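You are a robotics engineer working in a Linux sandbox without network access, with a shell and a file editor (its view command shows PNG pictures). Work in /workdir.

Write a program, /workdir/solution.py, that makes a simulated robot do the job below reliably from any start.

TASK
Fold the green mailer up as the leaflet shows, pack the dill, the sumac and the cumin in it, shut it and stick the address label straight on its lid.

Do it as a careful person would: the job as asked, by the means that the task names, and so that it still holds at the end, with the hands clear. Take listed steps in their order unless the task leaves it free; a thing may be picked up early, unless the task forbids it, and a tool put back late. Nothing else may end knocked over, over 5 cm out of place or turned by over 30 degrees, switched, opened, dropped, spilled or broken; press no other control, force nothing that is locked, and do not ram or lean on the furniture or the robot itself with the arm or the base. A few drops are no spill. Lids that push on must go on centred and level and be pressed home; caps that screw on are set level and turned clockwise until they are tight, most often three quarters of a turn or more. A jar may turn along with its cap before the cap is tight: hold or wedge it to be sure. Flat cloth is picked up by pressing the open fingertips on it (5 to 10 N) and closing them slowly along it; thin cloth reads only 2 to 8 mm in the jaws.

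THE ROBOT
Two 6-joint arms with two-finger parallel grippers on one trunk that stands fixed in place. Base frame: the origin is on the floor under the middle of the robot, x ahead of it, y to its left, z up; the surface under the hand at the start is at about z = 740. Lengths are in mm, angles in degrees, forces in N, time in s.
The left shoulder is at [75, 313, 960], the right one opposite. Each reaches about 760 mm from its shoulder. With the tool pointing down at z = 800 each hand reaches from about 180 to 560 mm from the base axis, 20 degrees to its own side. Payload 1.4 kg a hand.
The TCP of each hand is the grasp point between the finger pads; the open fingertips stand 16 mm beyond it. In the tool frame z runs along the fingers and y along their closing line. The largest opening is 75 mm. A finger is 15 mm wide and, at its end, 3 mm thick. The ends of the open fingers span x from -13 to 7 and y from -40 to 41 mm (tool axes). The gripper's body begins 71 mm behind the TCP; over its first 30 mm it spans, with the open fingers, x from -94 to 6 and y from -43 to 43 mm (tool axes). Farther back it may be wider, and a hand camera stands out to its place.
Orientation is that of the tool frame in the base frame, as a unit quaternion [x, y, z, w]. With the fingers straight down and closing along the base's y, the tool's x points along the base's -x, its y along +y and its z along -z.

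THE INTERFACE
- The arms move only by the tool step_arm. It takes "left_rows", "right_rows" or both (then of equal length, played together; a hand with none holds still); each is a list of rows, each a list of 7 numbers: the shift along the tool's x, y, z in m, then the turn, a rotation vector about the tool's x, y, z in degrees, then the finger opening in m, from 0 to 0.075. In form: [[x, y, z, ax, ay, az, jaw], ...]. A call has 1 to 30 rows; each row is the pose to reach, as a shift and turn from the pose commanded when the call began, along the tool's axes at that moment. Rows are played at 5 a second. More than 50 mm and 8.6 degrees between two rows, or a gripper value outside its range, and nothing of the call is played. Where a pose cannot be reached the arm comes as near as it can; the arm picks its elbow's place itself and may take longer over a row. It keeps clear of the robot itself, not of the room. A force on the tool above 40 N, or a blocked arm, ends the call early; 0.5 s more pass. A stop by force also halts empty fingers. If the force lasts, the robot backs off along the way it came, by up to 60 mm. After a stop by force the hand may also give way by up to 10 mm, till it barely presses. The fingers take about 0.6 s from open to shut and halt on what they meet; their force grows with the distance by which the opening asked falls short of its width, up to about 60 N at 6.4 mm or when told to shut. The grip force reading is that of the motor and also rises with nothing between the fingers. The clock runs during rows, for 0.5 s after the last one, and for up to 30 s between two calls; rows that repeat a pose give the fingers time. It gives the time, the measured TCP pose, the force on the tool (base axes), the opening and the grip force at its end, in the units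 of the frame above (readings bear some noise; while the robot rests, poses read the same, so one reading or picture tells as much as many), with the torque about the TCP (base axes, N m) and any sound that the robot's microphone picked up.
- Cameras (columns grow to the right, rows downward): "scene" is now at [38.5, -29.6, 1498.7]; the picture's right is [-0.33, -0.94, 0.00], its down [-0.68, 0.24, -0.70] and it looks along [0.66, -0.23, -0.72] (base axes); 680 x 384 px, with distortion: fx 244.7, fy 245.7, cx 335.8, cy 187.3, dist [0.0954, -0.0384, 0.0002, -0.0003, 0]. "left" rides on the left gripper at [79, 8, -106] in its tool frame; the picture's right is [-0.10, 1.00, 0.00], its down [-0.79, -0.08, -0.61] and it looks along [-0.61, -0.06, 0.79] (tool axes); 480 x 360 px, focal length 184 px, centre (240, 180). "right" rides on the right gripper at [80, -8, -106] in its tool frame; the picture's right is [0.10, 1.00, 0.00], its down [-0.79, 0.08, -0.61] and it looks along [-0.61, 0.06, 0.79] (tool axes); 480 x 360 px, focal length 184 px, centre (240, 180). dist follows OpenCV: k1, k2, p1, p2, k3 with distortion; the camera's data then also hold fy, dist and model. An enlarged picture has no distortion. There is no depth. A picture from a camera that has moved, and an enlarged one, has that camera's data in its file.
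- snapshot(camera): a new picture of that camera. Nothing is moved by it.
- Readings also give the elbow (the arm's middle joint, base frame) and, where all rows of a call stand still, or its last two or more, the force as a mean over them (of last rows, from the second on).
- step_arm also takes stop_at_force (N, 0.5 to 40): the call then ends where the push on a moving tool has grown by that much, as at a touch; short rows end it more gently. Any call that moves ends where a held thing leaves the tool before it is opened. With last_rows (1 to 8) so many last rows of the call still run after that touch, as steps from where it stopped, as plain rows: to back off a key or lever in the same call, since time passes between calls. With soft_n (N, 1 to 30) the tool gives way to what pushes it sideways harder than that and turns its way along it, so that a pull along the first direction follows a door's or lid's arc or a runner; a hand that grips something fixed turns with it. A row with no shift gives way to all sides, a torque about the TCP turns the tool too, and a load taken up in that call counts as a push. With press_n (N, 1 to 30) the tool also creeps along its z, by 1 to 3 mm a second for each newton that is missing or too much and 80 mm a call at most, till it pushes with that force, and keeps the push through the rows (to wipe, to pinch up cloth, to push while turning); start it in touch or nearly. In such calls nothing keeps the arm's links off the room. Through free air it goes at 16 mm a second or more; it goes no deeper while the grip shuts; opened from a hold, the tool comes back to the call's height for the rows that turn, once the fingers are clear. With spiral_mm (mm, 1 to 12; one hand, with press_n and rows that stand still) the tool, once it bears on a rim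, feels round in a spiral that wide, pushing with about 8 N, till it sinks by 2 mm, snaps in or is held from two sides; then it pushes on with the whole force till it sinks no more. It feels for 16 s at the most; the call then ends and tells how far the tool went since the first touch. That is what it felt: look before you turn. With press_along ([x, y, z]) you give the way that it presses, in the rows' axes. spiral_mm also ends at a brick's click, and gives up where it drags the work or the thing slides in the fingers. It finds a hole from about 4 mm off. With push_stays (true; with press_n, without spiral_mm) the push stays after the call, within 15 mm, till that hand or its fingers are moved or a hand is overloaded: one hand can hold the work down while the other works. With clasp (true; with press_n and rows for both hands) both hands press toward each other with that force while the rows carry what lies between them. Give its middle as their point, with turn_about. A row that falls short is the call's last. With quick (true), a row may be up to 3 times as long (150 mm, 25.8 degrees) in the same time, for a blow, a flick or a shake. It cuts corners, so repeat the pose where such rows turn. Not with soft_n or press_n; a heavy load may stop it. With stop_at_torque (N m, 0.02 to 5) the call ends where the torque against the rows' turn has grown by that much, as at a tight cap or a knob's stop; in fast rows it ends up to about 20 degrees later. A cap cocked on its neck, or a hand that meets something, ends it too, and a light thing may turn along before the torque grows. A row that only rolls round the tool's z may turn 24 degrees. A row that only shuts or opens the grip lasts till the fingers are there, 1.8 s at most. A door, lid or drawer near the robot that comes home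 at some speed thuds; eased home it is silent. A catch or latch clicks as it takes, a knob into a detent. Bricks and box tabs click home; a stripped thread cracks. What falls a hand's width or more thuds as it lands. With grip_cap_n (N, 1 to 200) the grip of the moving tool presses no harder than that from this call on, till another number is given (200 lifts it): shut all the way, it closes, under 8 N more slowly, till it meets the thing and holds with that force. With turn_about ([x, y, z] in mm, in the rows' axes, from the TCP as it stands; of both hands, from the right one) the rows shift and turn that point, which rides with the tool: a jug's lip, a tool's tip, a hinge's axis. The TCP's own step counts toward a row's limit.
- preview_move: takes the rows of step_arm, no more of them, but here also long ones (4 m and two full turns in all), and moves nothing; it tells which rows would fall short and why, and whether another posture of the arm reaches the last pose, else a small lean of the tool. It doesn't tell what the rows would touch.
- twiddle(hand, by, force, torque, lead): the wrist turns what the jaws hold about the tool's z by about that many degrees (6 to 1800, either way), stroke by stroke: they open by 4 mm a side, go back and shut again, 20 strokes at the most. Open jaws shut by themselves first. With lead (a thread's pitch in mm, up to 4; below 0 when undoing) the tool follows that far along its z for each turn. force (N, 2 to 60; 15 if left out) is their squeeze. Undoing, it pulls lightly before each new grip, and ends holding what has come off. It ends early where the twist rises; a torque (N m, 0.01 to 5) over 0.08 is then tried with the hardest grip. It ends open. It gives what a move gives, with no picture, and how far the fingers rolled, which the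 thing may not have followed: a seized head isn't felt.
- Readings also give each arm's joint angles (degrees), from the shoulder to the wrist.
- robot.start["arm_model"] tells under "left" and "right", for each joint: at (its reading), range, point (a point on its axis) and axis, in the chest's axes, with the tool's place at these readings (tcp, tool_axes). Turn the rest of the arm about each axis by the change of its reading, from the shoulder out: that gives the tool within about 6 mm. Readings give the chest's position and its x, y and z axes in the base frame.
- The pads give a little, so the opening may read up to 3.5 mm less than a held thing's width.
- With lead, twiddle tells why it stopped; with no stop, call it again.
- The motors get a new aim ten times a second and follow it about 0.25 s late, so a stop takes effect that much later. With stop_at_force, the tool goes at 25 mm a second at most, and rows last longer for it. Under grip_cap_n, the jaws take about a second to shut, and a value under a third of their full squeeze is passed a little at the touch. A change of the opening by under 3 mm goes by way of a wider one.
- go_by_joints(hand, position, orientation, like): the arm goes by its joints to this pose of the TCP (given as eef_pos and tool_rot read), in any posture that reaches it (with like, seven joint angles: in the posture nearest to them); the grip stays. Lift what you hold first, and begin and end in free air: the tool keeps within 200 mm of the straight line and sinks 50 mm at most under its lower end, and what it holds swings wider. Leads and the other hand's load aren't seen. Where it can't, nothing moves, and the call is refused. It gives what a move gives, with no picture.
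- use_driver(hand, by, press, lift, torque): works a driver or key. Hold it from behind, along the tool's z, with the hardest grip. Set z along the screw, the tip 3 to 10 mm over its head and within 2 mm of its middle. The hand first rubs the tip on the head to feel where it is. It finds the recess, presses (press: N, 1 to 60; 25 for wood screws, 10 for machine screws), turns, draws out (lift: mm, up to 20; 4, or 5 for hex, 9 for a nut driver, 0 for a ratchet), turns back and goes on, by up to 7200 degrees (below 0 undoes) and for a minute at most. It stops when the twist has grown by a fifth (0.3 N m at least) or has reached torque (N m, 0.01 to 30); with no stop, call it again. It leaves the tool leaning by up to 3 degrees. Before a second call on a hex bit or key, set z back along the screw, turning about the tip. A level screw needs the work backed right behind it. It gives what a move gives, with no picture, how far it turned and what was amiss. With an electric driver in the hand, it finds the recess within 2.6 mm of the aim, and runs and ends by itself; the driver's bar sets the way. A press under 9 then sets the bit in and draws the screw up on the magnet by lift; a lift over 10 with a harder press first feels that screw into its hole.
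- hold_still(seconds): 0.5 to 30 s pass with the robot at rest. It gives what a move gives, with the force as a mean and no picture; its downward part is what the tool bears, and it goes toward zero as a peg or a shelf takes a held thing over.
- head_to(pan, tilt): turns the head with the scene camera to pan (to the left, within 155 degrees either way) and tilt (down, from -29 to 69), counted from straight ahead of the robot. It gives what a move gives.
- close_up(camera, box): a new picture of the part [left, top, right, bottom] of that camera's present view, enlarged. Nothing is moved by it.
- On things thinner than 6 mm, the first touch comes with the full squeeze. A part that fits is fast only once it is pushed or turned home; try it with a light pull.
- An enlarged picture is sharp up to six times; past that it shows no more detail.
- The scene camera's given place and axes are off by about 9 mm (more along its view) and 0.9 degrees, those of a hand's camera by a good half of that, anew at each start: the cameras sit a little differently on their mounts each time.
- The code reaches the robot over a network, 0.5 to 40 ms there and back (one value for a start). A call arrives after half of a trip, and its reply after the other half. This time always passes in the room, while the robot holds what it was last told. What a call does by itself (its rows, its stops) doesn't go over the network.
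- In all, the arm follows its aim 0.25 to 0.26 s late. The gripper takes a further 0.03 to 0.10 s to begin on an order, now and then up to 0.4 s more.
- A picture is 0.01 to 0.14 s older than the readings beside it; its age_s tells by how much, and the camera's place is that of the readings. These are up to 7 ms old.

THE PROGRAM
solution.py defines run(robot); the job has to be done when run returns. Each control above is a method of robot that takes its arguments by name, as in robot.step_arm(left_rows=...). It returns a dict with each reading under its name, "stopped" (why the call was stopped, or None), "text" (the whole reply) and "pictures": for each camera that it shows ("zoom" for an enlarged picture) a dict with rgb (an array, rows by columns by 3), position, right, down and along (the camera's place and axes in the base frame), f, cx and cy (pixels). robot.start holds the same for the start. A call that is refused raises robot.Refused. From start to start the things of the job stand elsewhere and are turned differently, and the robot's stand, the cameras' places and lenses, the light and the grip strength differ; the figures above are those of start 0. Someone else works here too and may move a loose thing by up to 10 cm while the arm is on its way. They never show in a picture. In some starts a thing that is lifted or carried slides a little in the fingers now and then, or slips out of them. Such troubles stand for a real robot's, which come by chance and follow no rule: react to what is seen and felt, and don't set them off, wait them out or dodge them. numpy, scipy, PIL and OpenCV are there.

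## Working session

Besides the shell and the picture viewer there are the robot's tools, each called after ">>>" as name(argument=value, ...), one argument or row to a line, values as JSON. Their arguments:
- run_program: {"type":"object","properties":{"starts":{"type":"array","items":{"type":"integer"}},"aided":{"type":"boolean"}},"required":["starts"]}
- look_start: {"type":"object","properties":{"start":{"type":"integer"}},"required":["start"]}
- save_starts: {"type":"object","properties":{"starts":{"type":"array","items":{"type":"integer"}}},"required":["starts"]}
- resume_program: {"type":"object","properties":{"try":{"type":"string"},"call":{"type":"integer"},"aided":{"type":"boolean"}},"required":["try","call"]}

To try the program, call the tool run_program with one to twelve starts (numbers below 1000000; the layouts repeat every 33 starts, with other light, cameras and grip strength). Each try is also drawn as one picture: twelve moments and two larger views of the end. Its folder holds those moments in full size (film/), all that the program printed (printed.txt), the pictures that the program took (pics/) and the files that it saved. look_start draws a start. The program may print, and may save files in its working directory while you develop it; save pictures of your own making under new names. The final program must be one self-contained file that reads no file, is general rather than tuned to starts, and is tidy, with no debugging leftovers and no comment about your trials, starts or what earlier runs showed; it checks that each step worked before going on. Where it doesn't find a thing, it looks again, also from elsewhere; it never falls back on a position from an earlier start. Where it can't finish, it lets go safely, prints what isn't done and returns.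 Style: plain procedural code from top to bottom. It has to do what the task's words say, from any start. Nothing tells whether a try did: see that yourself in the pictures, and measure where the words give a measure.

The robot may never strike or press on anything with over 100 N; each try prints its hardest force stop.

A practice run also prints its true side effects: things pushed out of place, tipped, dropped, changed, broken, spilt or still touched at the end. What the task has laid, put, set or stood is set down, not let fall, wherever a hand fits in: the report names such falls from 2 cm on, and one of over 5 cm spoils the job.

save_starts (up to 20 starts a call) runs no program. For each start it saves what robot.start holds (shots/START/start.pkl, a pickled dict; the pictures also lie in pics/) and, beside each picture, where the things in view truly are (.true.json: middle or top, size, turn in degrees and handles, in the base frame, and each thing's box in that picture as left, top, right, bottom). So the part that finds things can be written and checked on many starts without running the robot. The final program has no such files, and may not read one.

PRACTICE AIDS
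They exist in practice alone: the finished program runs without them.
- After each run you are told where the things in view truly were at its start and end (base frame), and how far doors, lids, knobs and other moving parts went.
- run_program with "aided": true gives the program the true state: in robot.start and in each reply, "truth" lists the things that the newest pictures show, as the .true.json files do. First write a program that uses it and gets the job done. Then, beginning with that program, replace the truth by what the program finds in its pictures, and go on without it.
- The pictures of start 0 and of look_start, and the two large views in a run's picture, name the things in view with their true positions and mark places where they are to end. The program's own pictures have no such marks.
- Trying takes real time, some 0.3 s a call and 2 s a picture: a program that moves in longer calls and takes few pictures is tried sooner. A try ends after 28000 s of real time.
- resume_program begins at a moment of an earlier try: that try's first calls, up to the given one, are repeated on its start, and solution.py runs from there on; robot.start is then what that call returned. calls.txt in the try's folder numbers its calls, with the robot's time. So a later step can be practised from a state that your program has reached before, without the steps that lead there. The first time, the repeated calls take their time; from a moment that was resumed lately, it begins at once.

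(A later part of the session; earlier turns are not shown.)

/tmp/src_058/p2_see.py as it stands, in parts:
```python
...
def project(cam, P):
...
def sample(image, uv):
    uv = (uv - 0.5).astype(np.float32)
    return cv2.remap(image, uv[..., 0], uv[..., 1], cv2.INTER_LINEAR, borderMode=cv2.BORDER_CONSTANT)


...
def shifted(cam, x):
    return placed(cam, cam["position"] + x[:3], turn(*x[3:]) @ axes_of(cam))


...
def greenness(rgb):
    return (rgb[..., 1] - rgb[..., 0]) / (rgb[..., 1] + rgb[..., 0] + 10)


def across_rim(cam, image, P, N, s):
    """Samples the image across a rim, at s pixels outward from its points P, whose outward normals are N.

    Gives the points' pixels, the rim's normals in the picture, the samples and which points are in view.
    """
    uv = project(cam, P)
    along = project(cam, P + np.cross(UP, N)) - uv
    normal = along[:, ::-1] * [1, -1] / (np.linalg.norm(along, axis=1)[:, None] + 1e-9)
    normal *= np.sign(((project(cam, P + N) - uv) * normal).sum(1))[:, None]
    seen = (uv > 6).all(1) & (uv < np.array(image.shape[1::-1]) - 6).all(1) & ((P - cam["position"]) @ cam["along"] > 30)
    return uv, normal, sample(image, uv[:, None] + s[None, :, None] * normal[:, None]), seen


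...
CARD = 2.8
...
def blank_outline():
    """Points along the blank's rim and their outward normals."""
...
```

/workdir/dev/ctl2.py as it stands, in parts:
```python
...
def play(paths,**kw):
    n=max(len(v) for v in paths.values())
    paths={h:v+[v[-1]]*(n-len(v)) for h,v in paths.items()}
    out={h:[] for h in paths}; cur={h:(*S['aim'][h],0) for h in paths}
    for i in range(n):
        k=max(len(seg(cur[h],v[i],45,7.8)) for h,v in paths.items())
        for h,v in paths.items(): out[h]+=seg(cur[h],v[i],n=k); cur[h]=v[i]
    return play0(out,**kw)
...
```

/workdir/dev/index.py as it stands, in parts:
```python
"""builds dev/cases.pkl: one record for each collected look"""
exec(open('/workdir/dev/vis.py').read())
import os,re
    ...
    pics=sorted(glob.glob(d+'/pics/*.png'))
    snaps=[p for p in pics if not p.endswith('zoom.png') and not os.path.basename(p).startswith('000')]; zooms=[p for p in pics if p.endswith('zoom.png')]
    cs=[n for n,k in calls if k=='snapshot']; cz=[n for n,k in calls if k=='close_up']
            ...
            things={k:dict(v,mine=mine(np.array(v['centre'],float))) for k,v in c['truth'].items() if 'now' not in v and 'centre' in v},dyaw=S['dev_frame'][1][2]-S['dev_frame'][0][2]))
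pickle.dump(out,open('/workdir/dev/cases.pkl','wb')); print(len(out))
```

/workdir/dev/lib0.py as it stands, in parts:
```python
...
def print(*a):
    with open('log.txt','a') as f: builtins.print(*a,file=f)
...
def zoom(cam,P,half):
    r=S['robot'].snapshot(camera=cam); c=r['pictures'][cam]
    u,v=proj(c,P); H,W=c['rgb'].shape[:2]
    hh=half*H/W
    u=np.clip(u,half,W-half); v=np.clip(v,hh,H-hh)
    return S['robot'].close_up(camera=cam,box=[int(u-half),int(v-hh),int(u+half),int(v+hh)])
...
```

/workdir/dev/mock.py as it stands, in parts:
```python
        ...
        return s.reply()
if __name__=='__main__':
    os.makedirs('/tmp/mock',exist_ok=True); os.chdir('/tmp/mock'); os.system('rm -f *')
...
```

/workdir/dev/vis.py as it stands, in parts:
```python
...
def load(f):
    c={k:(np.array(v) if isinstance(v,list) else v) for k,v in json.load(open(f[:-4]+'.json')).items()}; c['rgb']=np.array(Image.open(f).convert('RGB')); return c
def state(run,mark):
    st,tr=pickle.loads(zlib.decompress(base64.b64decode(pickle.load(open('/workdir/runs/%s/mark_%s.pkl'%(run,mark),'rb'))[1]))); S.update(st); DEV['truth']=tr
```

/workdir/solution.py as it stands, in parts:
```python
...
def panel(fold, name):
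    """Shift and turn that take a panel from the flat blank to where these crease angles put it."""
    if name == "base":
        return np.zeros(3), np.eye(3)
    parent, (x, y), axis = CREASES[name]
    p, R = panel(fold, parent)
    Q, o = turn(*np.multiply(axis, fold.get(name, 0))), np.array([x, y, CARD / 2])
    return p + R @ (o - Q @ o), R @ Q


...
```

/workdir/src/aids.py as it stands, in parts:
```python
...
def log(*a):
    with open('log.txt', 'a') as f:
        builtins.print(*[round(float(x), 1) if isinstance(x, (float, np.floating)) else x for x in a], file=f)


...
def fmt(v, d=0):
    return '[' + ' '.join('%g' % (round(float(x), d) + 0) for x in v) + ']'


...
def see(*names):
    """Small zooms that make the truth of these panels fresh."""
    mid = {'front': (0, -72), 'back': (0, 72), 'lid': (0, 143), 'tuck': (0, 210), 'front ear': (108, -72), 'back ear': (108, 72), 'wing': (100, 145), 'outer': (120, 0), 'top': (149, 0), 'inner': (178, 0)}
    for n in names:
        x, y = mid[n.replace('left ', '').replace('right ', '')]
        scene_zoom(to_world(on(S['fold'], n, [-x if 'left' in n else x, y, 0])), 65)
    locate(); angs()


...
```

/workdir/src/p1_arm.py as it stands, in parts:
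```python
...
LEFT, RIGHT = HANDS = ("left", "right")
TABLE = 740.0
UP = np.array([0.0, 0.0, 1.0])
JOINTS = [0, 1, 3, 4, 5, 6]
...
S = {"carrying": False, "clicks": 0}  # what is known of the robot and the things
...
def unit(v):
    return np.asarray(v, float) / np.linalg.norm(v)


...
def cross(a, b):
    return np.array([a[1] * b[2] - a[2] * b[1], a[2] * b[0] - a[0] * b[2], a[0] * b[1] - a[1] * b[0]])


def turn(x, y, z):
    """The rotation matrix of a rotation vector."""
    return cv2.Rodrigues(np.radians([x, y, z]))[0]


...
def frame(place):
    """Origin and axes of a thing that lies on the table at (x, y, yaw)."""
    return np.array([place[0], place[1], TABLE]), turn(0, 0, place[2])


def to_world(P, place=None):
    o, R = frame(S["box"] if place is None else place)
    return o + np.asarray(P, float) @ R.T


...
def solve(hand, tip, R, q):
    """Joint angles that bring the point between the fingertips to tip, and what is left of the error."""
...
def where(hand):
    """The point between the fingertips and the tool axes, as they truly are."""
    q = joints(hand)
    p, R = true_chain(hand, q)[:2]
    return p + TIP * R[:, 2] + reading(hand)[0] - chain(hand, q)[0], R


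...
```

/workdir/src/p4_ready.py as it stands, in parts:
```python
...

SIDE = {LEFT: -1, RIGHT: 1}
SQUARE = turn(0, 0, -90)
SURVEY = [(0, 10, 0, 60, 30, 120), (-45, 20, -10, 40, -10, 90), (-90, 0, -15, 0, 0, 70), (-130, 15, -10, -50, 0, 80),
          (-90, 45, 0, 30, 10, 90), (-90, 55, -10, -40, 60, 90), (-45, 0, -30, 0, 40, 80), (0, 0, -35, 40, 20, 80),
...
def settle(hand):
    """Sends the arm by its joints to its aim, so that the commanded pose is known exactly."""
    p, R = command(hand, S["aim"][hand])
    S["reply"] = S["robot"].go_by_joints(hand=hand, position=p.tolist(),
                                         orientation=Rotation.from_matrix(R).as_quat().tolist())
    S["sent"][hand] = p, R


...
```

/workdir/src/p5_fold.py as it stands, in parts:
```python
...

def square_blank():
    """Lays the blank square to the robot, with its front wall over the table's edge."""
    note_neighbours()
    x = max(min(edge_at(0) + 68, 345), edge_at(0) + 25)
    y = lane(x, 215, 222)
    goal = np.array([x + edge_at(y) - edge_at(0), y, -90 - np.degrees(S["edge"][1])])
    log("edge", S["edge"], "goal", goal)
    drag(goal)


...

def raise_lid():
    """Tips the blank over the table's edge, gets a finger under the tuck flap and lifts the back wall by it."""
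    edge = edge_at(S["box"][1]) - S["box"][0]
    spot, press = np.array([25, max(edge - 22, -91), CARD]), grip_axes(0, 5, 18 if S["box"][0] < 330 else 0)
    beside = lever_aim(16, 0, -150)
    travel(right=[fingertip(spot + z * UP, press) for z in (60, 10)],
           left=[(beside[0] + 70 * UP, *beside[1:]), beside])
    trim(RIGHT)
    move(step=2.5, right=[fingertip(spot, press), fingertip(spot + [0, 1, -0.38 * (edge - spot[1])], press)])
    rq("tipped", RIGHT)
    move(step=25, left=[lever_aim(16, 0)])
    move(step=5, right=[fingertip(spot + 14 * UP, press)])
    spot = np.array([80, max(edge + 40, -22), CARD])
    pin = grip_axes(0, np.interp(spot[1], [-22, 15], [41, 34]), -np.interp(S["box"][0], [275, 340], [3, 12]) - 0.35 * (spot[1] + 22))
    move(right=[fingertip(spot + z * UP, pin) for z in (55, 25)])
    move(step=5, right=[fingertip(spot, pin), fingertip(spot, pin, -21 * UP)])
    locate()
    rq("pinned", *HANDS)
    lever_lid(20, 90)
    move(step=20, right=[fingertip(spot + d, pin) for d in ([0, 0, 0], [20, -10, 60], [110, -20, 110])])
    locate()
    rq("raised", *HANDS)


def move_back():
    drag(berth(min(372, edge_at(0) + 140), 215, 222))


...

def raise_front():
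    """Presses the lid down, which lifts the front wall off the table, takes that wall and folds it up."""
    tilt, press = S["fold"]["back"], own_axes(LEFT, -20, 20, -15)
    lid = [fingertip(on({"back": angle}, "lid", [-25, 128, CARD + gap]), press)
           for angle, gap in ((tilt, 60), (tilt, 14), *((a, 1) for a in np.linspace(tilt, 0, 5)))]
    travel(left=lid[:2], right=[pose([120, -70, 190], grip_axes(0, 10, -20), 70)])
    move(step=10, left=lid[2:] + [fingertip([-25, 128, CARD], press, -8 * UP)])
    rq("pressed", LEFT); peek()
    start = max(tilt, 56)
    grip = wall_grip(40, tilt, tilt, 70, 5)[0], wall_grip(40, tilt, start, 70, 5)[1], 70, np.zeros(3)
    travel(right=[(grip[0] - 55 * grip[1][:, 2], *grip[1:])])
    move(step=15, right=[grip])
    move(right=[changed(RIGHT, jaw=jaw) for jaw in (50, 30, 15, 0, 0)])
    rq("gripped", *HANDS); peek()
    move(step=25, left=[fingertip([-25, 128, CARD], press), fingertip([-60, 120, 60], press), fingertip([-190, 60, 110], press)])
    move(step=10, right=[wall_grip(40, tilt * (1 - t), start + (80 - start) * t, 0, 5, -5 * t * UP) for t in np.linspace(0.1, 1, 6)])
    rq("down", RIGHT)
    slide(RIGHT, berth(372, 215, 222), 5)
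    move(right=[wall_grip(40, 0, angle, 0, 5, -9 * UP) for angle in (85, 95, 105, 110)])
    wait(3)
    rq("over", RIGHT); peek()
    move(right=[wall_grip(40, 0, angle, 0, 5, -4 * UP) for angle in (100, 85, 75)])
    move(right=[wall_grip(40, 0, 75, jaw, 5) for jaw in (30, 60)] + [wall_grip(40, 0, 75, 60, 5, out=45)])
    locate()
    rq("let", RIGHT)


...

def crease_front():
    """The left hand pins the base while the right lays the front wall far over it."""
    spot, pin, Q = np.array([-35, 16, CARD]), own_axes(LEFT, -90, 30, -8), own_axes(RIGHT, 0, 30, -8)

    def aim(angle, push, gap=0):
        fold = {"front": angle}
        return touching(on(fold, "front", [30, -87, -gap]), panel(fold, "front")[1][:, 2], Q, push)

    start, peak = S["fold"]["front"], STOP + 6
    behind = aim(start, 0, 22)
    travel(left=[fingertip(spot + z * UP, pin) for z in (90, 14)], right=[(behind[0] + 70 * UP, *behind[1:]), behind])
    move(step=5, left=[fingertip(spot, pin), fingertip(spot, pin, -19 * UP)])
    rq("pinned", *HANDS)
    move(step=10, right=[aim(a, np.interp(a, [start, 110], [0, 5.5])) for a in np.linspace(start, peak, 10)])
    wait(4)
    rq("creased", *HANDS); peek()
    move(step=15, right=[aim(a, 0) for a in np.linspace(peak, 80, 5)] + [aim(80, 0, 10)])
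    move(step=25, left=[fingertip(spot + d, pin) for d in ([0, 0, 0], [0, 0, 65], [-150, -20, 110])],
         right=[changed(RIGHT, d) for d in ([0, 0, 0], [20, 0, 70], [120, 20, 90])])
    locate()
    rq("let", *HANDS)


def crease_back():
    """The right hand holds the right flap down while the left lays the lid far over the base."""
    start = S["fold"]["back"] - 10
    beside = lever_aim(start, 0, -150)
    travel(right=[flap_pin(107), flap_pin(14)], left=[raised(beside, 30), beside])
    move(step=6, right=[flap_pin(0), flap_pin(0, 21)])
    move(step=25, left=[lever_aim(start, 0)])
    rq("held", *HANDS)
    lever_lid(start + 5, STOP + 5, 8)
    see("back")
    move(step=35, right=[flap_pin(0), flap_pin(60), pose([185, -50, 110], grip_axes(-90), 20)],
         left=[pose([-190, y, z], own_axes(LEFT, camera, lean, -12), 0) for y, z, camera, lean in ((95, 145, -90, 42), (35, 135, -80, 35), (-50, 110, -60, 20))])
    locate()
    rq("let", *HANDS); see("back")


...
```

View /tmp/c.png

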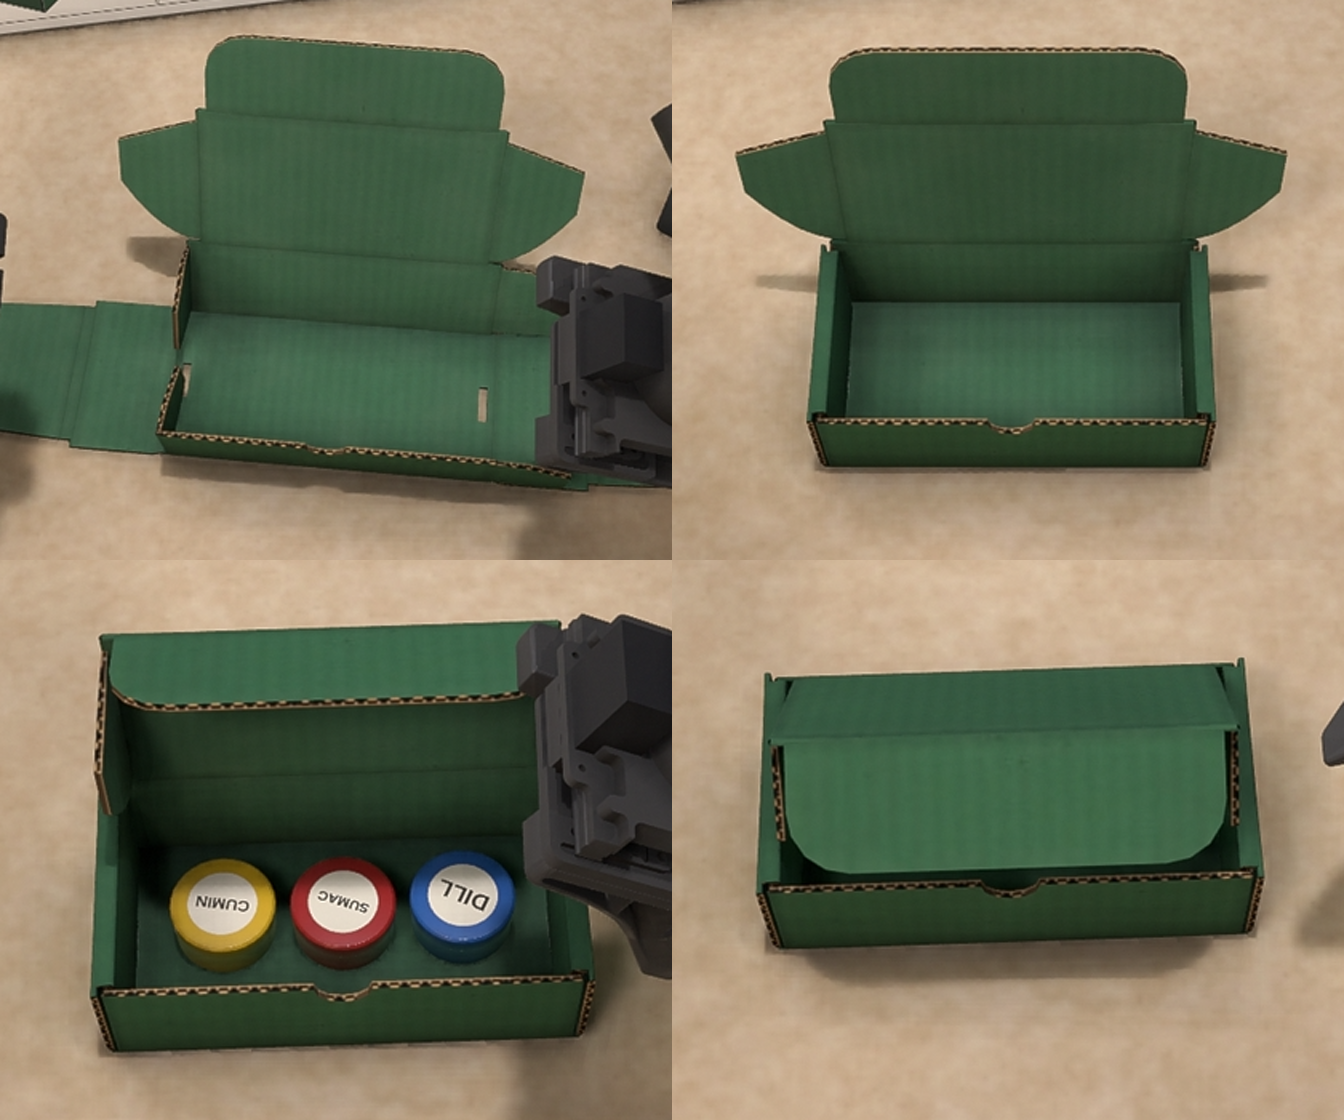

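```bash
cd /workdir && cp -r src /tmp/src_061 && cat > src/p3_box.py <<'E'


# ---------------------------------------------------------------- the mailer's panels

# The right half of the flat blank. For each panel: the panel that it hangs on, the x or y of its crease,
# the angles that the crease can take, and the panel's corners.
MIDDLE_PANELS = {
    "base": (None, 46.5, (0, 56), [(93, -46.5), (93, 46.5)]),
    "front": ("base", -46.5, (-10, 136), [(0, -87.5), (5.5, -89), (9.5, -93), (11, -98.5), (89.5, -98.5), (89.5, -46.5)]),
    "back": ("base", 46.5, (-6, 110), [(89.5, 46.5), (89.5, 99)]),
    "lid": ("back", 99, (-15, 94), [(81.7, 99), (81.7, 188)]),
    "tuck": ("lid", 188, (-10, 120), [(77, 188), (77, 213), (75.3, 221.5), (70.7, 228.3), (64, 232.8), (56, 234.5)])}
SIDE_PANELS = {
    "front ear": ("front", 89.5, (-20, 130), [(89.5, -96.5), (106, -96), (131, -81), (131, -52.5), (127.5, -49), (89.5, -49)]),
    "back ear": ("back", 89.5, (-20, 130), [(89.5, 49), (127.5, 49), (131, 52.5), (131, 81.5), (106, 96.5), (89.5, 96.7)]),
    "outer": ("base", 93, (0, 92), [(93, -47.7), (145.7, -47.7), (145.7, 47.7), (93, 47.7)]),
    "top": ("outer", 145.7, (0, 92), [(145.7, -43.5), (152.8, -43.2), (152.8, 43.2), (145.7, 43.5)]),
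    "inner": ("top", 152.8, (0, 110), [(152.8, -43.2), (202.5, -40.5), (202.5, 40.5), (152.8, 43.2)]),
    "wing": ("lid", 81.7, (-45, 120), [(81.7, 101), (94, 104.5), (100, 108), (112, 119), (125, 139), (125, 166), (81.7, 181)])}


def all_panels():
    panels = {}
    for name, (parent, y, span, half) in MIDDLE_PANELS.items():
        axis = (-1, 0, 0) if name in ("base", "front") else (1, 0, 0)
        corners = half + [(-x, y) for x, y in half[::-1] if x]
        panels[name] = dict(parent=parent, hinge=(0, y), axis=axis, span=span, corners=corners)
    for hand, side in SIDE.items():
        for name, (parent, x, span, corners) in SIDE_PANELS.items():
            panels[f"{hand} {name}"] = dict(parent=parent if parent in panels else f"{hand} {parent}", hinge=(side * x, 0),
                                            axis=(0, -side, 0), span=span, corners=[(side * x, y) for x, y in corners[::side]])
    for name, p in panels.items():
        p.update(hinge=np.r_[p["hinge"], CARD / 2], axis=np.array(p["axis"], float), corners=np.insert(p["corners"], 2, 0.0, 1),
                 line=[name] + (panels[p["parent"]]["line"] if p["parent"] else []))
    return panels


PANELS = all_panels()
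NAMES = list(PANELS)


def panel(fold, name):
    """Shift and turn that take a panel from the flat blank to where these crease angles put it.

    The base's angle is by how much the whole mailer is tipped back.
    """
    p, R = np.zeros(3), np.eye(3)
    for part in PANELS[name]["line"][::-1]:
        if fold.get(part, 0):
            Q, o = turn(*PANELS[part]["axis"] * fold[part]), PANELS[part]["hinge"]
            p, R = p + R @ (o - Q @ o), R @ Q
    return p, R


def on(fold, name, P):
    p, R = panel(fold, name)
    return p + np.asarray(P, float) @ R.T


def panel_map():
    """The flat blank at 4 pixels a mm from (-210, -110) on, with each panel's number plus one."""
    image = np.zeros((1400, 1680), np.uint8)
    for k, name in enumerate(NAMES):
        cv2.fillPoly(image, [np.round((PANELS[name]["corners"][:, :2] + [210, 110]) * 4).astype(np.int32)], k + 1)
    return image


PANEL_MAP = panel_map()


def panel_at(P):
    """The number of the panel at these points of the flat blank, or -1."""
    index = np.clip((P[..., :2] + [210, 110]) * 4 + 0.5, 0, [1679, 1399]).astype(int)
    return PANEL_MAP[index[..., 1], index[..., 0]].astype(int) - 1


def panel_edges():
    """Points along all panels' edges in the flat blank, their outward normals and their panels' numbers."""
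    rows = []
    for k, name in enumerate(NAMES):
        corners = PANELS[name]["corners"]
        for a, b in zip(corners, np.roll(corners, -1, 0)):
            count = round(np.linalg.norm(b - a) / 7)
            rows += [(a + (b - a) * (i + 0.5) / count, cross(unit(b - a), UP), k) for i in range(count)]
    return [np.array(column) for column in zip(*rows)]


EDGE, OUTWARD, OWNER = panel_edges()
IS_CUT = panel_at(EDGE + 0.7 * OUTWARD) < 0
HANGS_ON = np.array([[part in PANELS[name]["line"] for name in NAMES] for part in NAMES])


# ---------------------------------------------------------------- finding the mailer in any state

def card_look(cam):
    """For each pixel: how green it is, how like table or cut card it is, its green less its red, and its brightness."""
    rgb = cv2.GaussianBlur(cam["rgb"].astype(np.float32), (0, 0), 0.7)
    table, card, warm = S["colours"]
    green = (greenness(rgb) - table) / (card - table) > 0.62
    brown = cv2.dilate((warmth(rgb) > 0.62 * warm).astype(np.uint8) & ~green, np.ones((5, 5))) & ~green
    return np.dstack([green, brown, rgb[..., 1] - rgb[..., 0], np.log(rgb[..., 1] + 8)]).astype(np.float32)


def panel_poses(place, fold):
    """The shifts and turns of all panels in the base frame."""
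    poses = {None: frame(place)}
    for name, part in PANELS.items():
        (p, R), Q = poses[part["parent"]], turn(*part["axis"] * fold.get(name, 0))
        poses[name] = p + R @ (part["hinge"] - Q @ part["hinge"]), R @ Q
    return [np.array(column) for column in zip(*(poses[name] for name in NAMES))]


def visible_edges(cam, place, fold):
    """The edge points that should show in a picture.

    Gives their panels, their places and pixels, the edge's normals in the picture, and whether the edge should
    show by its colour (against the table, or as a cut) or only by the shade behind it.
    """
    shifts, turns = panel_poses(place, fold)
    eye = np.einsum("kji,kj->ki", turns, cam["position"] - shifts)
    flat = EDGE + OUTWARD * 0.8 * ~IS_CUT[:, None] + UP * CARD * (eye[OWNER, 2:] > CARD / 2)
    P = shifts[OWNER] + np.einsum("nij,nj->ni", turns[OWNER], flat)
    out, along = (np.einsum("nij,nj->ni", turns[OWNER], v) for v in (OUTWARD, np.cross(UP, OUTWARD)))
    ray = P - cam["position"]
    view = ray / np.linalg.norm(ray, axis=1)[:, None]
    side = np.cross(view, along)
    across = np.linalg.norm(side, axis=1)
    side *= (np.sign((side * out).sum(1)) / (across + 1e-9))[:, None]
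    rays = np.einsum("kji,snj->ksni", turns, ray + np.array([-0.4, -2.5, 3.0])[:, None, None] * side, optimize=True)
    far = (CARD / 2 - eye[:, 2, None, None]) / (rays[..., 2] + 1e-9)
    hit = panel_at(eye[:, None, None] + far[..., None] * rays) == np.arange(len(NAMES))[:, None, None]
    hidden = (hit[:, 0] & (far[:, 0] < 0.998) & (np.arange(len(NAMES))[:, None] != OWNER)).any(0)
    coloured = ~hit[:, 2].any(0) | IS_CUT & ((out * view).sum(1) < -0.55)
    shaded = IS_CUT & ((out * view).sum(1) > -0.1) & ~(hit[:, 2] & (far[:, 2] < 1.02)).any(0)
    uv = project(cam, P)
    normal = project(cam, P + side) - uv
    keep = ~hidden & hit[:, 1].any(0) & (coloured | shaded) & (across > 0.35)
    keep &= (uv > 5).all(1) & (uv < np.array(cam["rgb"].shape[1::-1]) - 5).all(1)
    return OWNER[keep], P[keep], uv[keep], (normal / np.linalg.norm(normal, axis=1)[:, None])[keep], coloured[keep]


def find_edges(look, uv, normal, coloured, reach):
    """How far outward of each pixel the card's edge lies, within reach, and a vote for each point.

    The vote is 1 where an edge was found, -1 where there plainly is none, and 0 where something hides it.
    """
    s = np.arange(-reach - 3, reach + 3.1, 0.5)
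    green, brown, tint, light = np.moveaxis(sample(look, uv[:, None] + s[None, :, None] * normal[:, None]), 2, 0)
    by_colour = (tint[:, 4:-8] - tint[:, 8:-4]) * (green[:, 1:-11] > 0.5) * (brown[:, 11:-1] > 0.5)
    by_shade = 30 * (light[:, 4:-8] - light[:, 8:-4]) * (green[:, 1:-11] > 0.5) * (green[:, 11:-1] > 0.5)
    step = np.where(coloured[:, None], by_colour, by_shade)
    peak = (step > 6) & (step >= cv2.dilate(step, np.ones((1, 7))))
    offset = s[6:-6][np.where(peak, np.abs(s[6:-6]), 99).argmin(1)]
    near = np.abs(s) <= 5
    plain = coloured & ((green[:, near].mean(1) > 0.9) | (brown[:, near].mean(1) > 0.9))
    return offset, np.where(peak.any(1), 1, -1 * plain)


def votes_for(cam, look, place, fold, reach=2):
    owner, _, uv, normal, coloured = visible_edges(cam, place, fold)
    return owner, find_edges(look, uv, normal, coloured, reach)[1] if len(owner) else owner


def fit_mailer(cam, look, place, fold, reaches):
    """Moves the mailer's place and crease angles a little, so that its edges lie on those in the picture."""
    spread = np.array([30, 30, 15] + [S["play"][name] for name in NAMES])
    x = guess = np.r_[place, [fold.get(name, 0) for name in NAMES]]
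    for reach in reaches:
        place, fold = x[:3], dict(zip(NAMES, x[3:]))
        owner, P, uv, normal, coloured = visible_edges(cam, place, fold)
        if len(owner) < 10:
            break
        offset, vote = find_edges(look, uv, normal, coloured, reach)
        shifts, turns = panel_poses(place, fold)
        ways = [np.tile(e, (len(P), 1)) for e in np.eye(3)[:2]] + [np.cross(UP, P - frame(place)[0]) / 57.3]
        ways += [np.cross(R @ part["axis"], P - p - R @ part["hinge"]) / 57.3 * HANGS_ON[k, owner, None]
                 for k, (part, p, R) in enumerate(zip(PANELS.values(), shifts, turns))]
        J = ((project(cam, P + np.array(ways)) - uv) * normal).sum(2).T
        change = np.zeros(len(x))
        for scale in max(0.8, reach / 4) * np.array([3, 2, 1, 1]):
            weight = (vote > 0) / (scale ** 2 + (offset - J @ change) ** 2) ** 2 * scale ** 2 / 4
            change = np.linalg.solve(J.T * weight @ J + np.diag(spread ** -2.0), J.T @ (weight * offset) + (guess - x) / spread ** 2)
        x = x + change
    return x[:3], dict(zip(NAMES, x[3:]))


def match_mailer(cam, look, place, fold):
    """The place at which the mailer's shadow shape covers the most green and the least table in the picture."""
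    scale = 5 * cam["f"] / np.linalg.norm(to_world([0, 0, 0], place) - cam["position"])
    evidence = cv2.resize(look[..., 0] - look[..., 1], None, fx=1 / scale, fy=1 / scale, interpolation=cv2.INTER_AREA)
    evidence, best = cv2.copyMakeBorder(evidence, *[60] * 4, cv2.BORDER_CONSTANT), (-np.inf,)
    for yaw in place[2] + np.arange(-30, 31, 5):
        middle, shape = project(cam, to_world([0, 0, 0], place)), np.zeros((121, 121), np.float32)
        for part, p, R in zip(PANELS.values(), *panel_poses([*place[:2], yaw], fold)):
            corners = (project(cam, p + part["corners"] @ R.T) - middle) / scale + 60
            cv2.fillPoly(shape, [np.round(corners * 16).astype(np.int32)], 1, shift=4)
        shape = cv2.erode(shape, np.ones((2, 2)))
        _, score, _, pixel = cv2.minMaxLoc(cv2.matchTemplate(evidence, shape, cv2.TM_CCORR))
        best = max(best, (score, yaw, pixel))
    goal = np.array(best[2]) * scale
    return np.r_[least_squares(lambda x: project(cam, [*x, TABLE]) - goal, place[:2], x_scale=100).x, best[1]]


def bent(fold, name, angle):
    """The fold with one crease at another angle. Tipping the base leaves the back wall as it stands."""
    more = {"back": fold["back"] + angle - fold["base"]} if name == "base" else {}
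    return {**fold, **more, name: angle}


def track_mailer(cam, look, place, fold):
    """Fits the mailer, and tries other angles for each crease whose panels the picture contradicts."""
    place, fold = fit_mailer(cam, look, place, fold, (16, 8, 4, 3))
    for k, name in 2 * list(enumerate(NAMES)):
        owner, vote = votes_for(cam, look, place, fold)
        own = vote[~HANGS_ON[NAMES.index("back"), owner] if name == "base" else HANGS_ON[k, owner]]
        if S["play"][name] < 2 or (own < 0).sum() < max(3, 0.2 * (own != 0).sum()):
            continue
        angles = np.arange(*PANELS[name]["span"], 2 if name in ("base", "back", "lid") else 4)
        scores = [votes_for(cam, look, place, bent(fold, name, a), 4)[1].sum() - abs(a - fold[name]) / 50 for a in angles]
        other_fit = fit_mailer(cam, look, place, bent(fold, name, angles[np.argmax(scores)]), (10, 5, 3))
        if votes_for(cam, look, *other_fit)[1].sum() > vote.sum() + 2:
            place, fold = other_fit
    vote = votes_for(cam, look, place, fold)[1]
    return vote.sum(), (vote < 0).sum(), place, fold


def see_mailer(cam, place, fold):
    """The mailer's place and fold in a picture, near those guesses or wherever else it fits better."""
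    look = card_look(cam)
    best = track_mailer(cam, look, place, fold)
    elsewhere = match_mailer(cam, look, best[2], best[3])
    if (np.abs(elsewhere - best[2]) > [7, 7, 5]).any() or best[1] > 0.15 * best[0]:
        best = max(best, track_mailer(cam, look, match_mailer(cam, look, place, fold), fold), key=lambda fit: fit[0])
    return best
E
python3 - <<'E'
def sub(f,a,b):
    s=open(f).read(); assert s.count(a)>=1,(f,a); open(f,'w').write(s.replace(a,b,1))
sub('/workdir/src/p4_ready.py','SIDE = {LEFT: -1, RIGHT: 1}\n','')
sub('/workdir/src/p1_arm.py','TABLE = 740.0\n','SIDE = {LEFT: -1, RIGHT: 1}\nTABLE = 740.0\n')
sub('/workdir/src/p2_see.py','def across_rim(','''def warmth(rgb):
    return (rgb[..., 0] - rgb[..., 2]) / (rgb[..., 0] + rgb[..., 2] + 10)


def note_colours(cam):
    """Notes how green the table and the card look in this light, and how warm the table."""
    P, N = blank_outline()
    table, card = (sample(cam["rgb"].astype(np.float32), project(cam, to_world(P + d * N))[None]) for d in (10, -8))
    S["colours"] = np.median(greenness(table)), np.median(greenness(card)), np.median(warmth(table))


def across_rim(''')
E
cat > dev/tm.py <<'E'
"""offline test of see_mailer"""
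exec(open('/workdir/dev/vis.py').read())
import time,os
cv2.setNumThreads(1)
CASES=pickle.load(open('/workdir/dev/cases.pkl','rb'))
_col={}
def setup(c):
    if c['run'] not in _col:
        state(c['run'],'survey'); z=sorted(glob.glob('/workdir/runs/%s/pics/*zoom.png'%c['run']))[0]
        note_colours(shifted(load(z),S['head'])); _col[c['run']]=S['colours']
    S.update(colours=_col[c['run']],head=c['head'],cal=c['cal'],model=c['model'],mount=c['mount'])
    return shifted(load(c['pic']),c['head'])
def prior(c):
    fold={n:c['before'][1].get(n,0) for n in NAMES}; play={n:6 for n in NAMES}
    play['base']=2 if c['stage'] in('raise_lid','move_back','raise_front','crease_front') else .3
    for h in HANDS:
        o,t=c['fold'].get(h+' outer',0),c['fold'].get(h+' top',0)
        st=(0,0,0) if o<45 else (88,5,5) if t<40 else (89.5,81,98)
        for n,v in zip(('outer','top','inner'),st): fold[h+' '+n]=v; play[h+' '+n]=1.9 if st[0]==88 else .7
        if st[0]:
            for n in('front ear','back ear'): fold[h+' '+n]=89.4; play[h+' '+n]=.7
    if c['stage'] in('square_blank','raise_lid','move_back','raise_front','crease_front','crease_back'):
        for n in NAMES:
            if 'ear' in n or n in('tuck','lid'): play[n]=1.9
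    S['play']=play
    return c['before'][0],fold
def draw(cam,place,fold):
    look=card_look(cam); o,P,uv,n,col=visible_edges(cam,place,fold); off,v=find_edges(look,uv,n,col,2)
    im=cv2.resize(cam['rgb'][...,::-1],None,fx=1.5,fy=1.5,interpolation=cv2.INTER_CUBIC)
    for p,k,cc in zip(uv*1.5,v,col): cv2.circle(im,(int(p[0]),int(p[1])),2,{1:(0,255,0) if cc else (255,255,0),0:(255,0,255),-1:(0,0,255)}[k],-1)
    return im
def one(i):
    c=CASES[i]; cam=setup(c); place,fold=prior(c); t=time.process_time()
    r=see_mailer(cam,place,fold)
    return i,r,time.process_time()-t
def usable(c): return c['before'] is not None and c['pic'] and c['pic'].endswith('zoom.png') and c['tag']!='see' and c['z']<40 and c['z']>-1 and not (c['tilt']>3 and c['stage'] not in('raise_lid','raise_front'))
def report(res,lim=(2.6,2.6,1.6),show=25):
    bad=[];by={}
    for i,(sc,neg,place,fold),t in res:
        c=CASES[i]; e=place-c['box']; ea={n:fold[n]-v for n,v in c['fold'].items() if n in c['fresh']}
        by.setdefault(c['stage'],[]).append((e,ea,t,sc,neg))
        big={n:(round(fold[n]),round(c['fold'][n])) for n,v in ea.items() if abs(v)>(3 if n in('back','lid') else 4.5 if n in('front','tuck') else 8) and 'top' not in n and 'inner' not in n}
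        if (np.abs(e)>lim).any() or big: bad.append('%d %s %s/%s sc%d/%d e%s tilt%.0f/%.0f %s'%(i,c['run'].replace('_start','_'),c['stage'],c['tag'],sc,neg,fmt(e),fold['base'],c['tilt'],big))
    for st,L in by.items():
        E=np.array([l[0] for l in L]); med=lambda n:np.median([l[1][n] for l in L if n in l[1]] or [0])
        print('%-14s n%d t%.1f sc%d..%d neg%d med%s p90%s'%(st,len(L),np.mean([l[2] for l in L]),min(l[3] for l in L),np.median([l[3] for l in L]),np.median([l[4] for l in L]),fmt(np.median(E,0),1),fmt(np.percentile(np.abs(E),90,0),1)),*['%s%+.1f'%(n[0],med(n)) for n in('front','back','lid','tuck')])
    print(len(bad),'bad of',len(res)); print('\n'.join(bad[::max(1,len(bad)//show)][:show+5]))
if __name__=='__main__':
    import multiprocessing as mp
    pat=sys.argv[1]; idx=[i for i,c in enumerate(CASES) if usable(c) and re.search(pat,c['run']+' '+c['stage'])][::int(sys.argv[2]) if len(sys.argv)>2 else 1]
    with mp.Pool(2) as p: res=p.map(one,idx,8)
    pickle.dump(res,open('/tmp/tm.pkl','wb')); report(res)
E
OMP_NUM_THREADS=1 OPENBLAS_NUM_THREADS=1 timeout 550 python3 dev/tm.py '061_start(27|7|18) '
```

```text
square_blank   n11 t1.3 sc106..125 neg19 med[1 -0.1 0.4] p90[1.4 0.8 0.6] f-0.6 b-0.6 l+0.0 t+0.0
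raise_lid      n6 t0.5 sc163..182 neg7 med[1.2 -0.2 0] p90[2.1 0.9 0.9] f-1.5 b+2.2 l+0.8 t+0.2
move_back      n11 t1.5 sc95..121 neg11 med[-0.1 -0.1 0.2] p90[1.1 0.8 0.8] f+0.0 b+0.0 l+0.0 t+0.0
raise_front    n3 t1.5 sc117..132 neg17 med[0.7 0.2 0.3] p90[1.2 0.4 0.3] f+9.1 b-1.3 l+0.0 t+0.0
crease_front   n3 t0.5 sc216..218 neg2 med[-0.1 0 0.3] p90[0.6 0.1 0.4] f+0.0 b+0.0 l+0.0 t+0.0
crease_back    n3 t0.4 sc243..258 neg8 med[1.1 0.1 0.4] p90[1.3 0.2 0.4] f+0.0 b+0.0 l+0.0 t+0.0
left_ears      n12 t1.0 sc147..165 neg15 med[0.4 0.2 0.2] p90[1.7 0.5 0.4] f+0.3 b-1.4 l+0.5 t+0.0
right_ears     n10 t1.3 sc84..148 neg20 med[0.7 0.3 0.2] p90[1.7 0.6 0.5] f-0.0 b-0.9 l+0.2 t+0.0
hold_ears      n6 t1.7 sc118..152 neg21 med[0.9 -0.2 0] p90[1.3 0.5 0.4] f+0.3 b-1.0 l+0.0 t+0.0
roll_left      n3 t0.4 sc185..195 neg17 med[1 -0.1 0.1] p90[1.6 0.2 0.3] f+0.0 b+0.0 l+0.0 t+0.0
change_hands   n6 t1.3 sc109..122 neg26 med[0.5 0.1 0.2] p90[1.8 0.5 0.3] f+0.1 b-0.2 l+0.0 t+0.0
roll_right     n3 t0.4 sc163..164 neg27 med[1 0.2 -0.4] p90[2 0.3 0.6] f-0.5 b+0.0 l+0.0 t+0.0
free_box       n5 t0.3 sc160..229 neg8 med[1.4 -0.2 -0.2] p90[2.2 1.1 0.8] f-0.4 b-1.0 l+1.7 t+0.5
pack           n9 t0.3 sc220..226 neg8 med[0.9 -0.1 0] p90[2 0.6 0.2] f-0.0 b-0.4 l+0.9 t+0.7
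fold_tuck      n6 t1.0 sc197..218 neg17 med[1.2 0 0.1] p90[2.2 0.6 0.7] f-0.4 b+0.3 l+0.0 t+0.9
right_wing     n8 t1.9 sc153..171 neg27 med[0.7 0 0.2] p90[2.7 0.8 0.7] f-0.8 b+1.2 l-0.3 t-1.9
left_wing      n8 t2.6 sc112..159 neg28 med[1.4 0.1 0] p90[2.3 0.5 0.4] f-0.5 b+1.0 l-0.4 t+2.7
lower_lid      n3 t3.3 sc146..147 neg17 med[1.2 -0.3 0.1] p90[1.7 0.6 0.2] f+0.0 b+0.0 l-48.9 t-0.5
shut           n3 t0.8 sc175..176 neg9 med[1.8 0.2 -0.4] p90[2.5 0.6 0.4] f+0.0 b+0.0 l+0.0 t+0.0
turn_for_label n2 t0.6 sc206..206 neg2 med[1.2 0.3 -0.2] p90[1.3 0.4 0.4] f+0.7 b+0.0 l+0.0 t+0.0
lay_label      n9 t0.7 sc182..192 neg10 med[1.2 -0.3 0] p90[1.7 0.5 0.4] f-0.4 b-1.0 l+0.2 t+0.0
43 bad of 130
983 061_18 raise_lid/raise_lid sc163/6 e[3 1 -1] tilt-0/1 {'lid': (1, 6)}
984 061_18 raise_lid/raise_lid sc193/7 e[1 0 0] tilt1/0 {'lid': (7, 1)}
988 061_18 raise_front/raise_front sc148/5 e[1 0 0] tilt0/0 {'front': (70, 61)}
997 061_18 right_ears/hold_front sc122/21 e[2 1 0] tilt0/0 {'left back ear': (8, 87)}
998 061_18 right_ears/fold_ear sc166/19 e[2 0 0] tilt-0/0 {'left back ear': (44, 87)}
999 061_18 right_ears/fold_ear sc163/17 e[1 0 0] tilt0/0 {'left back ear': (40, 87)}
1000 061_18 hold_ears/hold_ears sc142/19 e[2 0 0] tilt0/0 {'left front ear': (0, 95)}
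1006 061_18 hold_ears/hold_ears sc167/10 e[1 0 0] tilt0/0 {'right back ear': (32, 90)}
1028 061_18 fold_tuck/fold_tuck sc252/8 e[3 1 -1] tilt-0/0 {}
1029 061_18 right_wing/hold_front sc163/33 e[3 0 0] tilt0/0 {}
1030 061_18 right_wing/fold_wing sc194/12 e[3 0 0] tilt0/0 {}
1032 061_18 left_wing/fold_wing sc200/17 e[3 1 0] tilt0/0 {'left wing': (103, 89)}
1033 061_18 lower_lid/lower_lid sc147/17 e[2 0 0] tilt0/0 {'lid': (-5, 44)}
1034 061_18 shut/shut sc176/8 e[3 1 0] tilt0/0 {}
1160 061_27 raise_lid/raise_lid sc176/10 e[1 1 0] tilt-0/1 {'lid': (1, 5)}
1161 061_27 raise_lid/raise_lid sc189/11 e[0 -1 1] tilt1/0 {'lid': (7, 1)}
1162 061_27 move_back/drag sc101/32 e[-1 -1 0] tilt0/0 {'right wing': (67, 0)}
1163 061_27 move_back/drag sc95/36 e[0 0 0] tilt0/0 {'right wing': (87, 0)}
1164 061_27 move_back/drag sc99/33 e[0 0 0] tilt0/0 {'left wing': (40, 0), 'right wing': (75, 0)}
1165 061_27 move_back/drag sc100/35 e[0 0 0] tilt0/0 {'left wing': (78, 0), 'right wing': (79, 0)}
1167 061_27 raise_front/raise_front sc117/27 e[0 0 0] tilt0/0 {'front': (70, 61)}
1174 061_27 left_ears/fold_ear sc151/37 e[-1 0 0] tilt0/0 {'left front ear': (0, 93)}
1177 061_27 right_ears/fold_ear sc158/37 e[0 0 0] tilt0/0 {'right back ear': (96, 88)}
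1178 061_27 right_ears/fold_ear sc133/45 e[0 -1 0] tilt0/0 {'right front ear': (0, 94)}
1179 061_27 hold_ears/hold_ears sc132/36 e[0 0 0] tilt0/0 {'right back ear': (20, 88), 'left front ear': (-1, 93), 'right wing': (91, 0)}
1185 061_27 hold_ears/hold_ears sc166/23 e[0 -1 0] tilt0/0 {'right back ear': (-4, 91)}
1187 061_27 roll_left/roll_side sc195/17 e[0 0 0] tilt0/0 {'right back ear': (28, 92)}
1190 061_27 change_hands/change_hands sc115/35 e[1 0 0] tilt0/0 {'right back ear': (24, 91)}
1191 061_27 change_hands/change_hands sc109/42 e[0 -1 0] tilt0/0 {'right wing': (88, 0)}
1210 061_27 right_wing/hold_front sc160/34 e[1 -1 0] tilt0/0 {'left wing': (67, 0)}
```

```bash
cd /workdir && cat > dev/show.py <<'E'
import sys
args=sys.argv[1:]; sys.argv=['x']
exec(open('/workdir/dev/tm.py').read().split("if __name__")[0])
ims=[]
for a in args:
    c=CASES[int(a.rstrip('tc'))]; cam=setup(c); place,fold=prior(c)
    if a.endswith('t'):
        fold.update({k:v for k,v in c['fold'].items() if S['play'][k]>1}); r=fit_mailer(cam,card_look(cam),c['box'],fold,(4,3))
    else: r=see_mailer(cam,place,fold)[2:]
    im=draw(cam,*r)
    if a.endswith('c'):
        L=card_look(cam); im=cv2.resize((np.dstack([L[...,0]*0,L[...,0],L[...,1]])*150+cam['rgb'][...,::-1]*.4).astype(np.uint8),None,fx=1.5,fy=1.5)
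    im=im[:,190:830].copy(); cv2.putText(im,a,(2,14),0,.5,(0,255,255),1); ims.append(im)
while len(ims)%3: ims.append(ims[0]*0)
cv2.imwrite('/tmp/c.png',np.vstack([np.hstack(ims[i:i+3]) for i in range(0,len(ims),3)]))
E
python3 dev/show.py 1178t 1178c 1174t 1033t 1032t 988t
```

```text
(no output)
```

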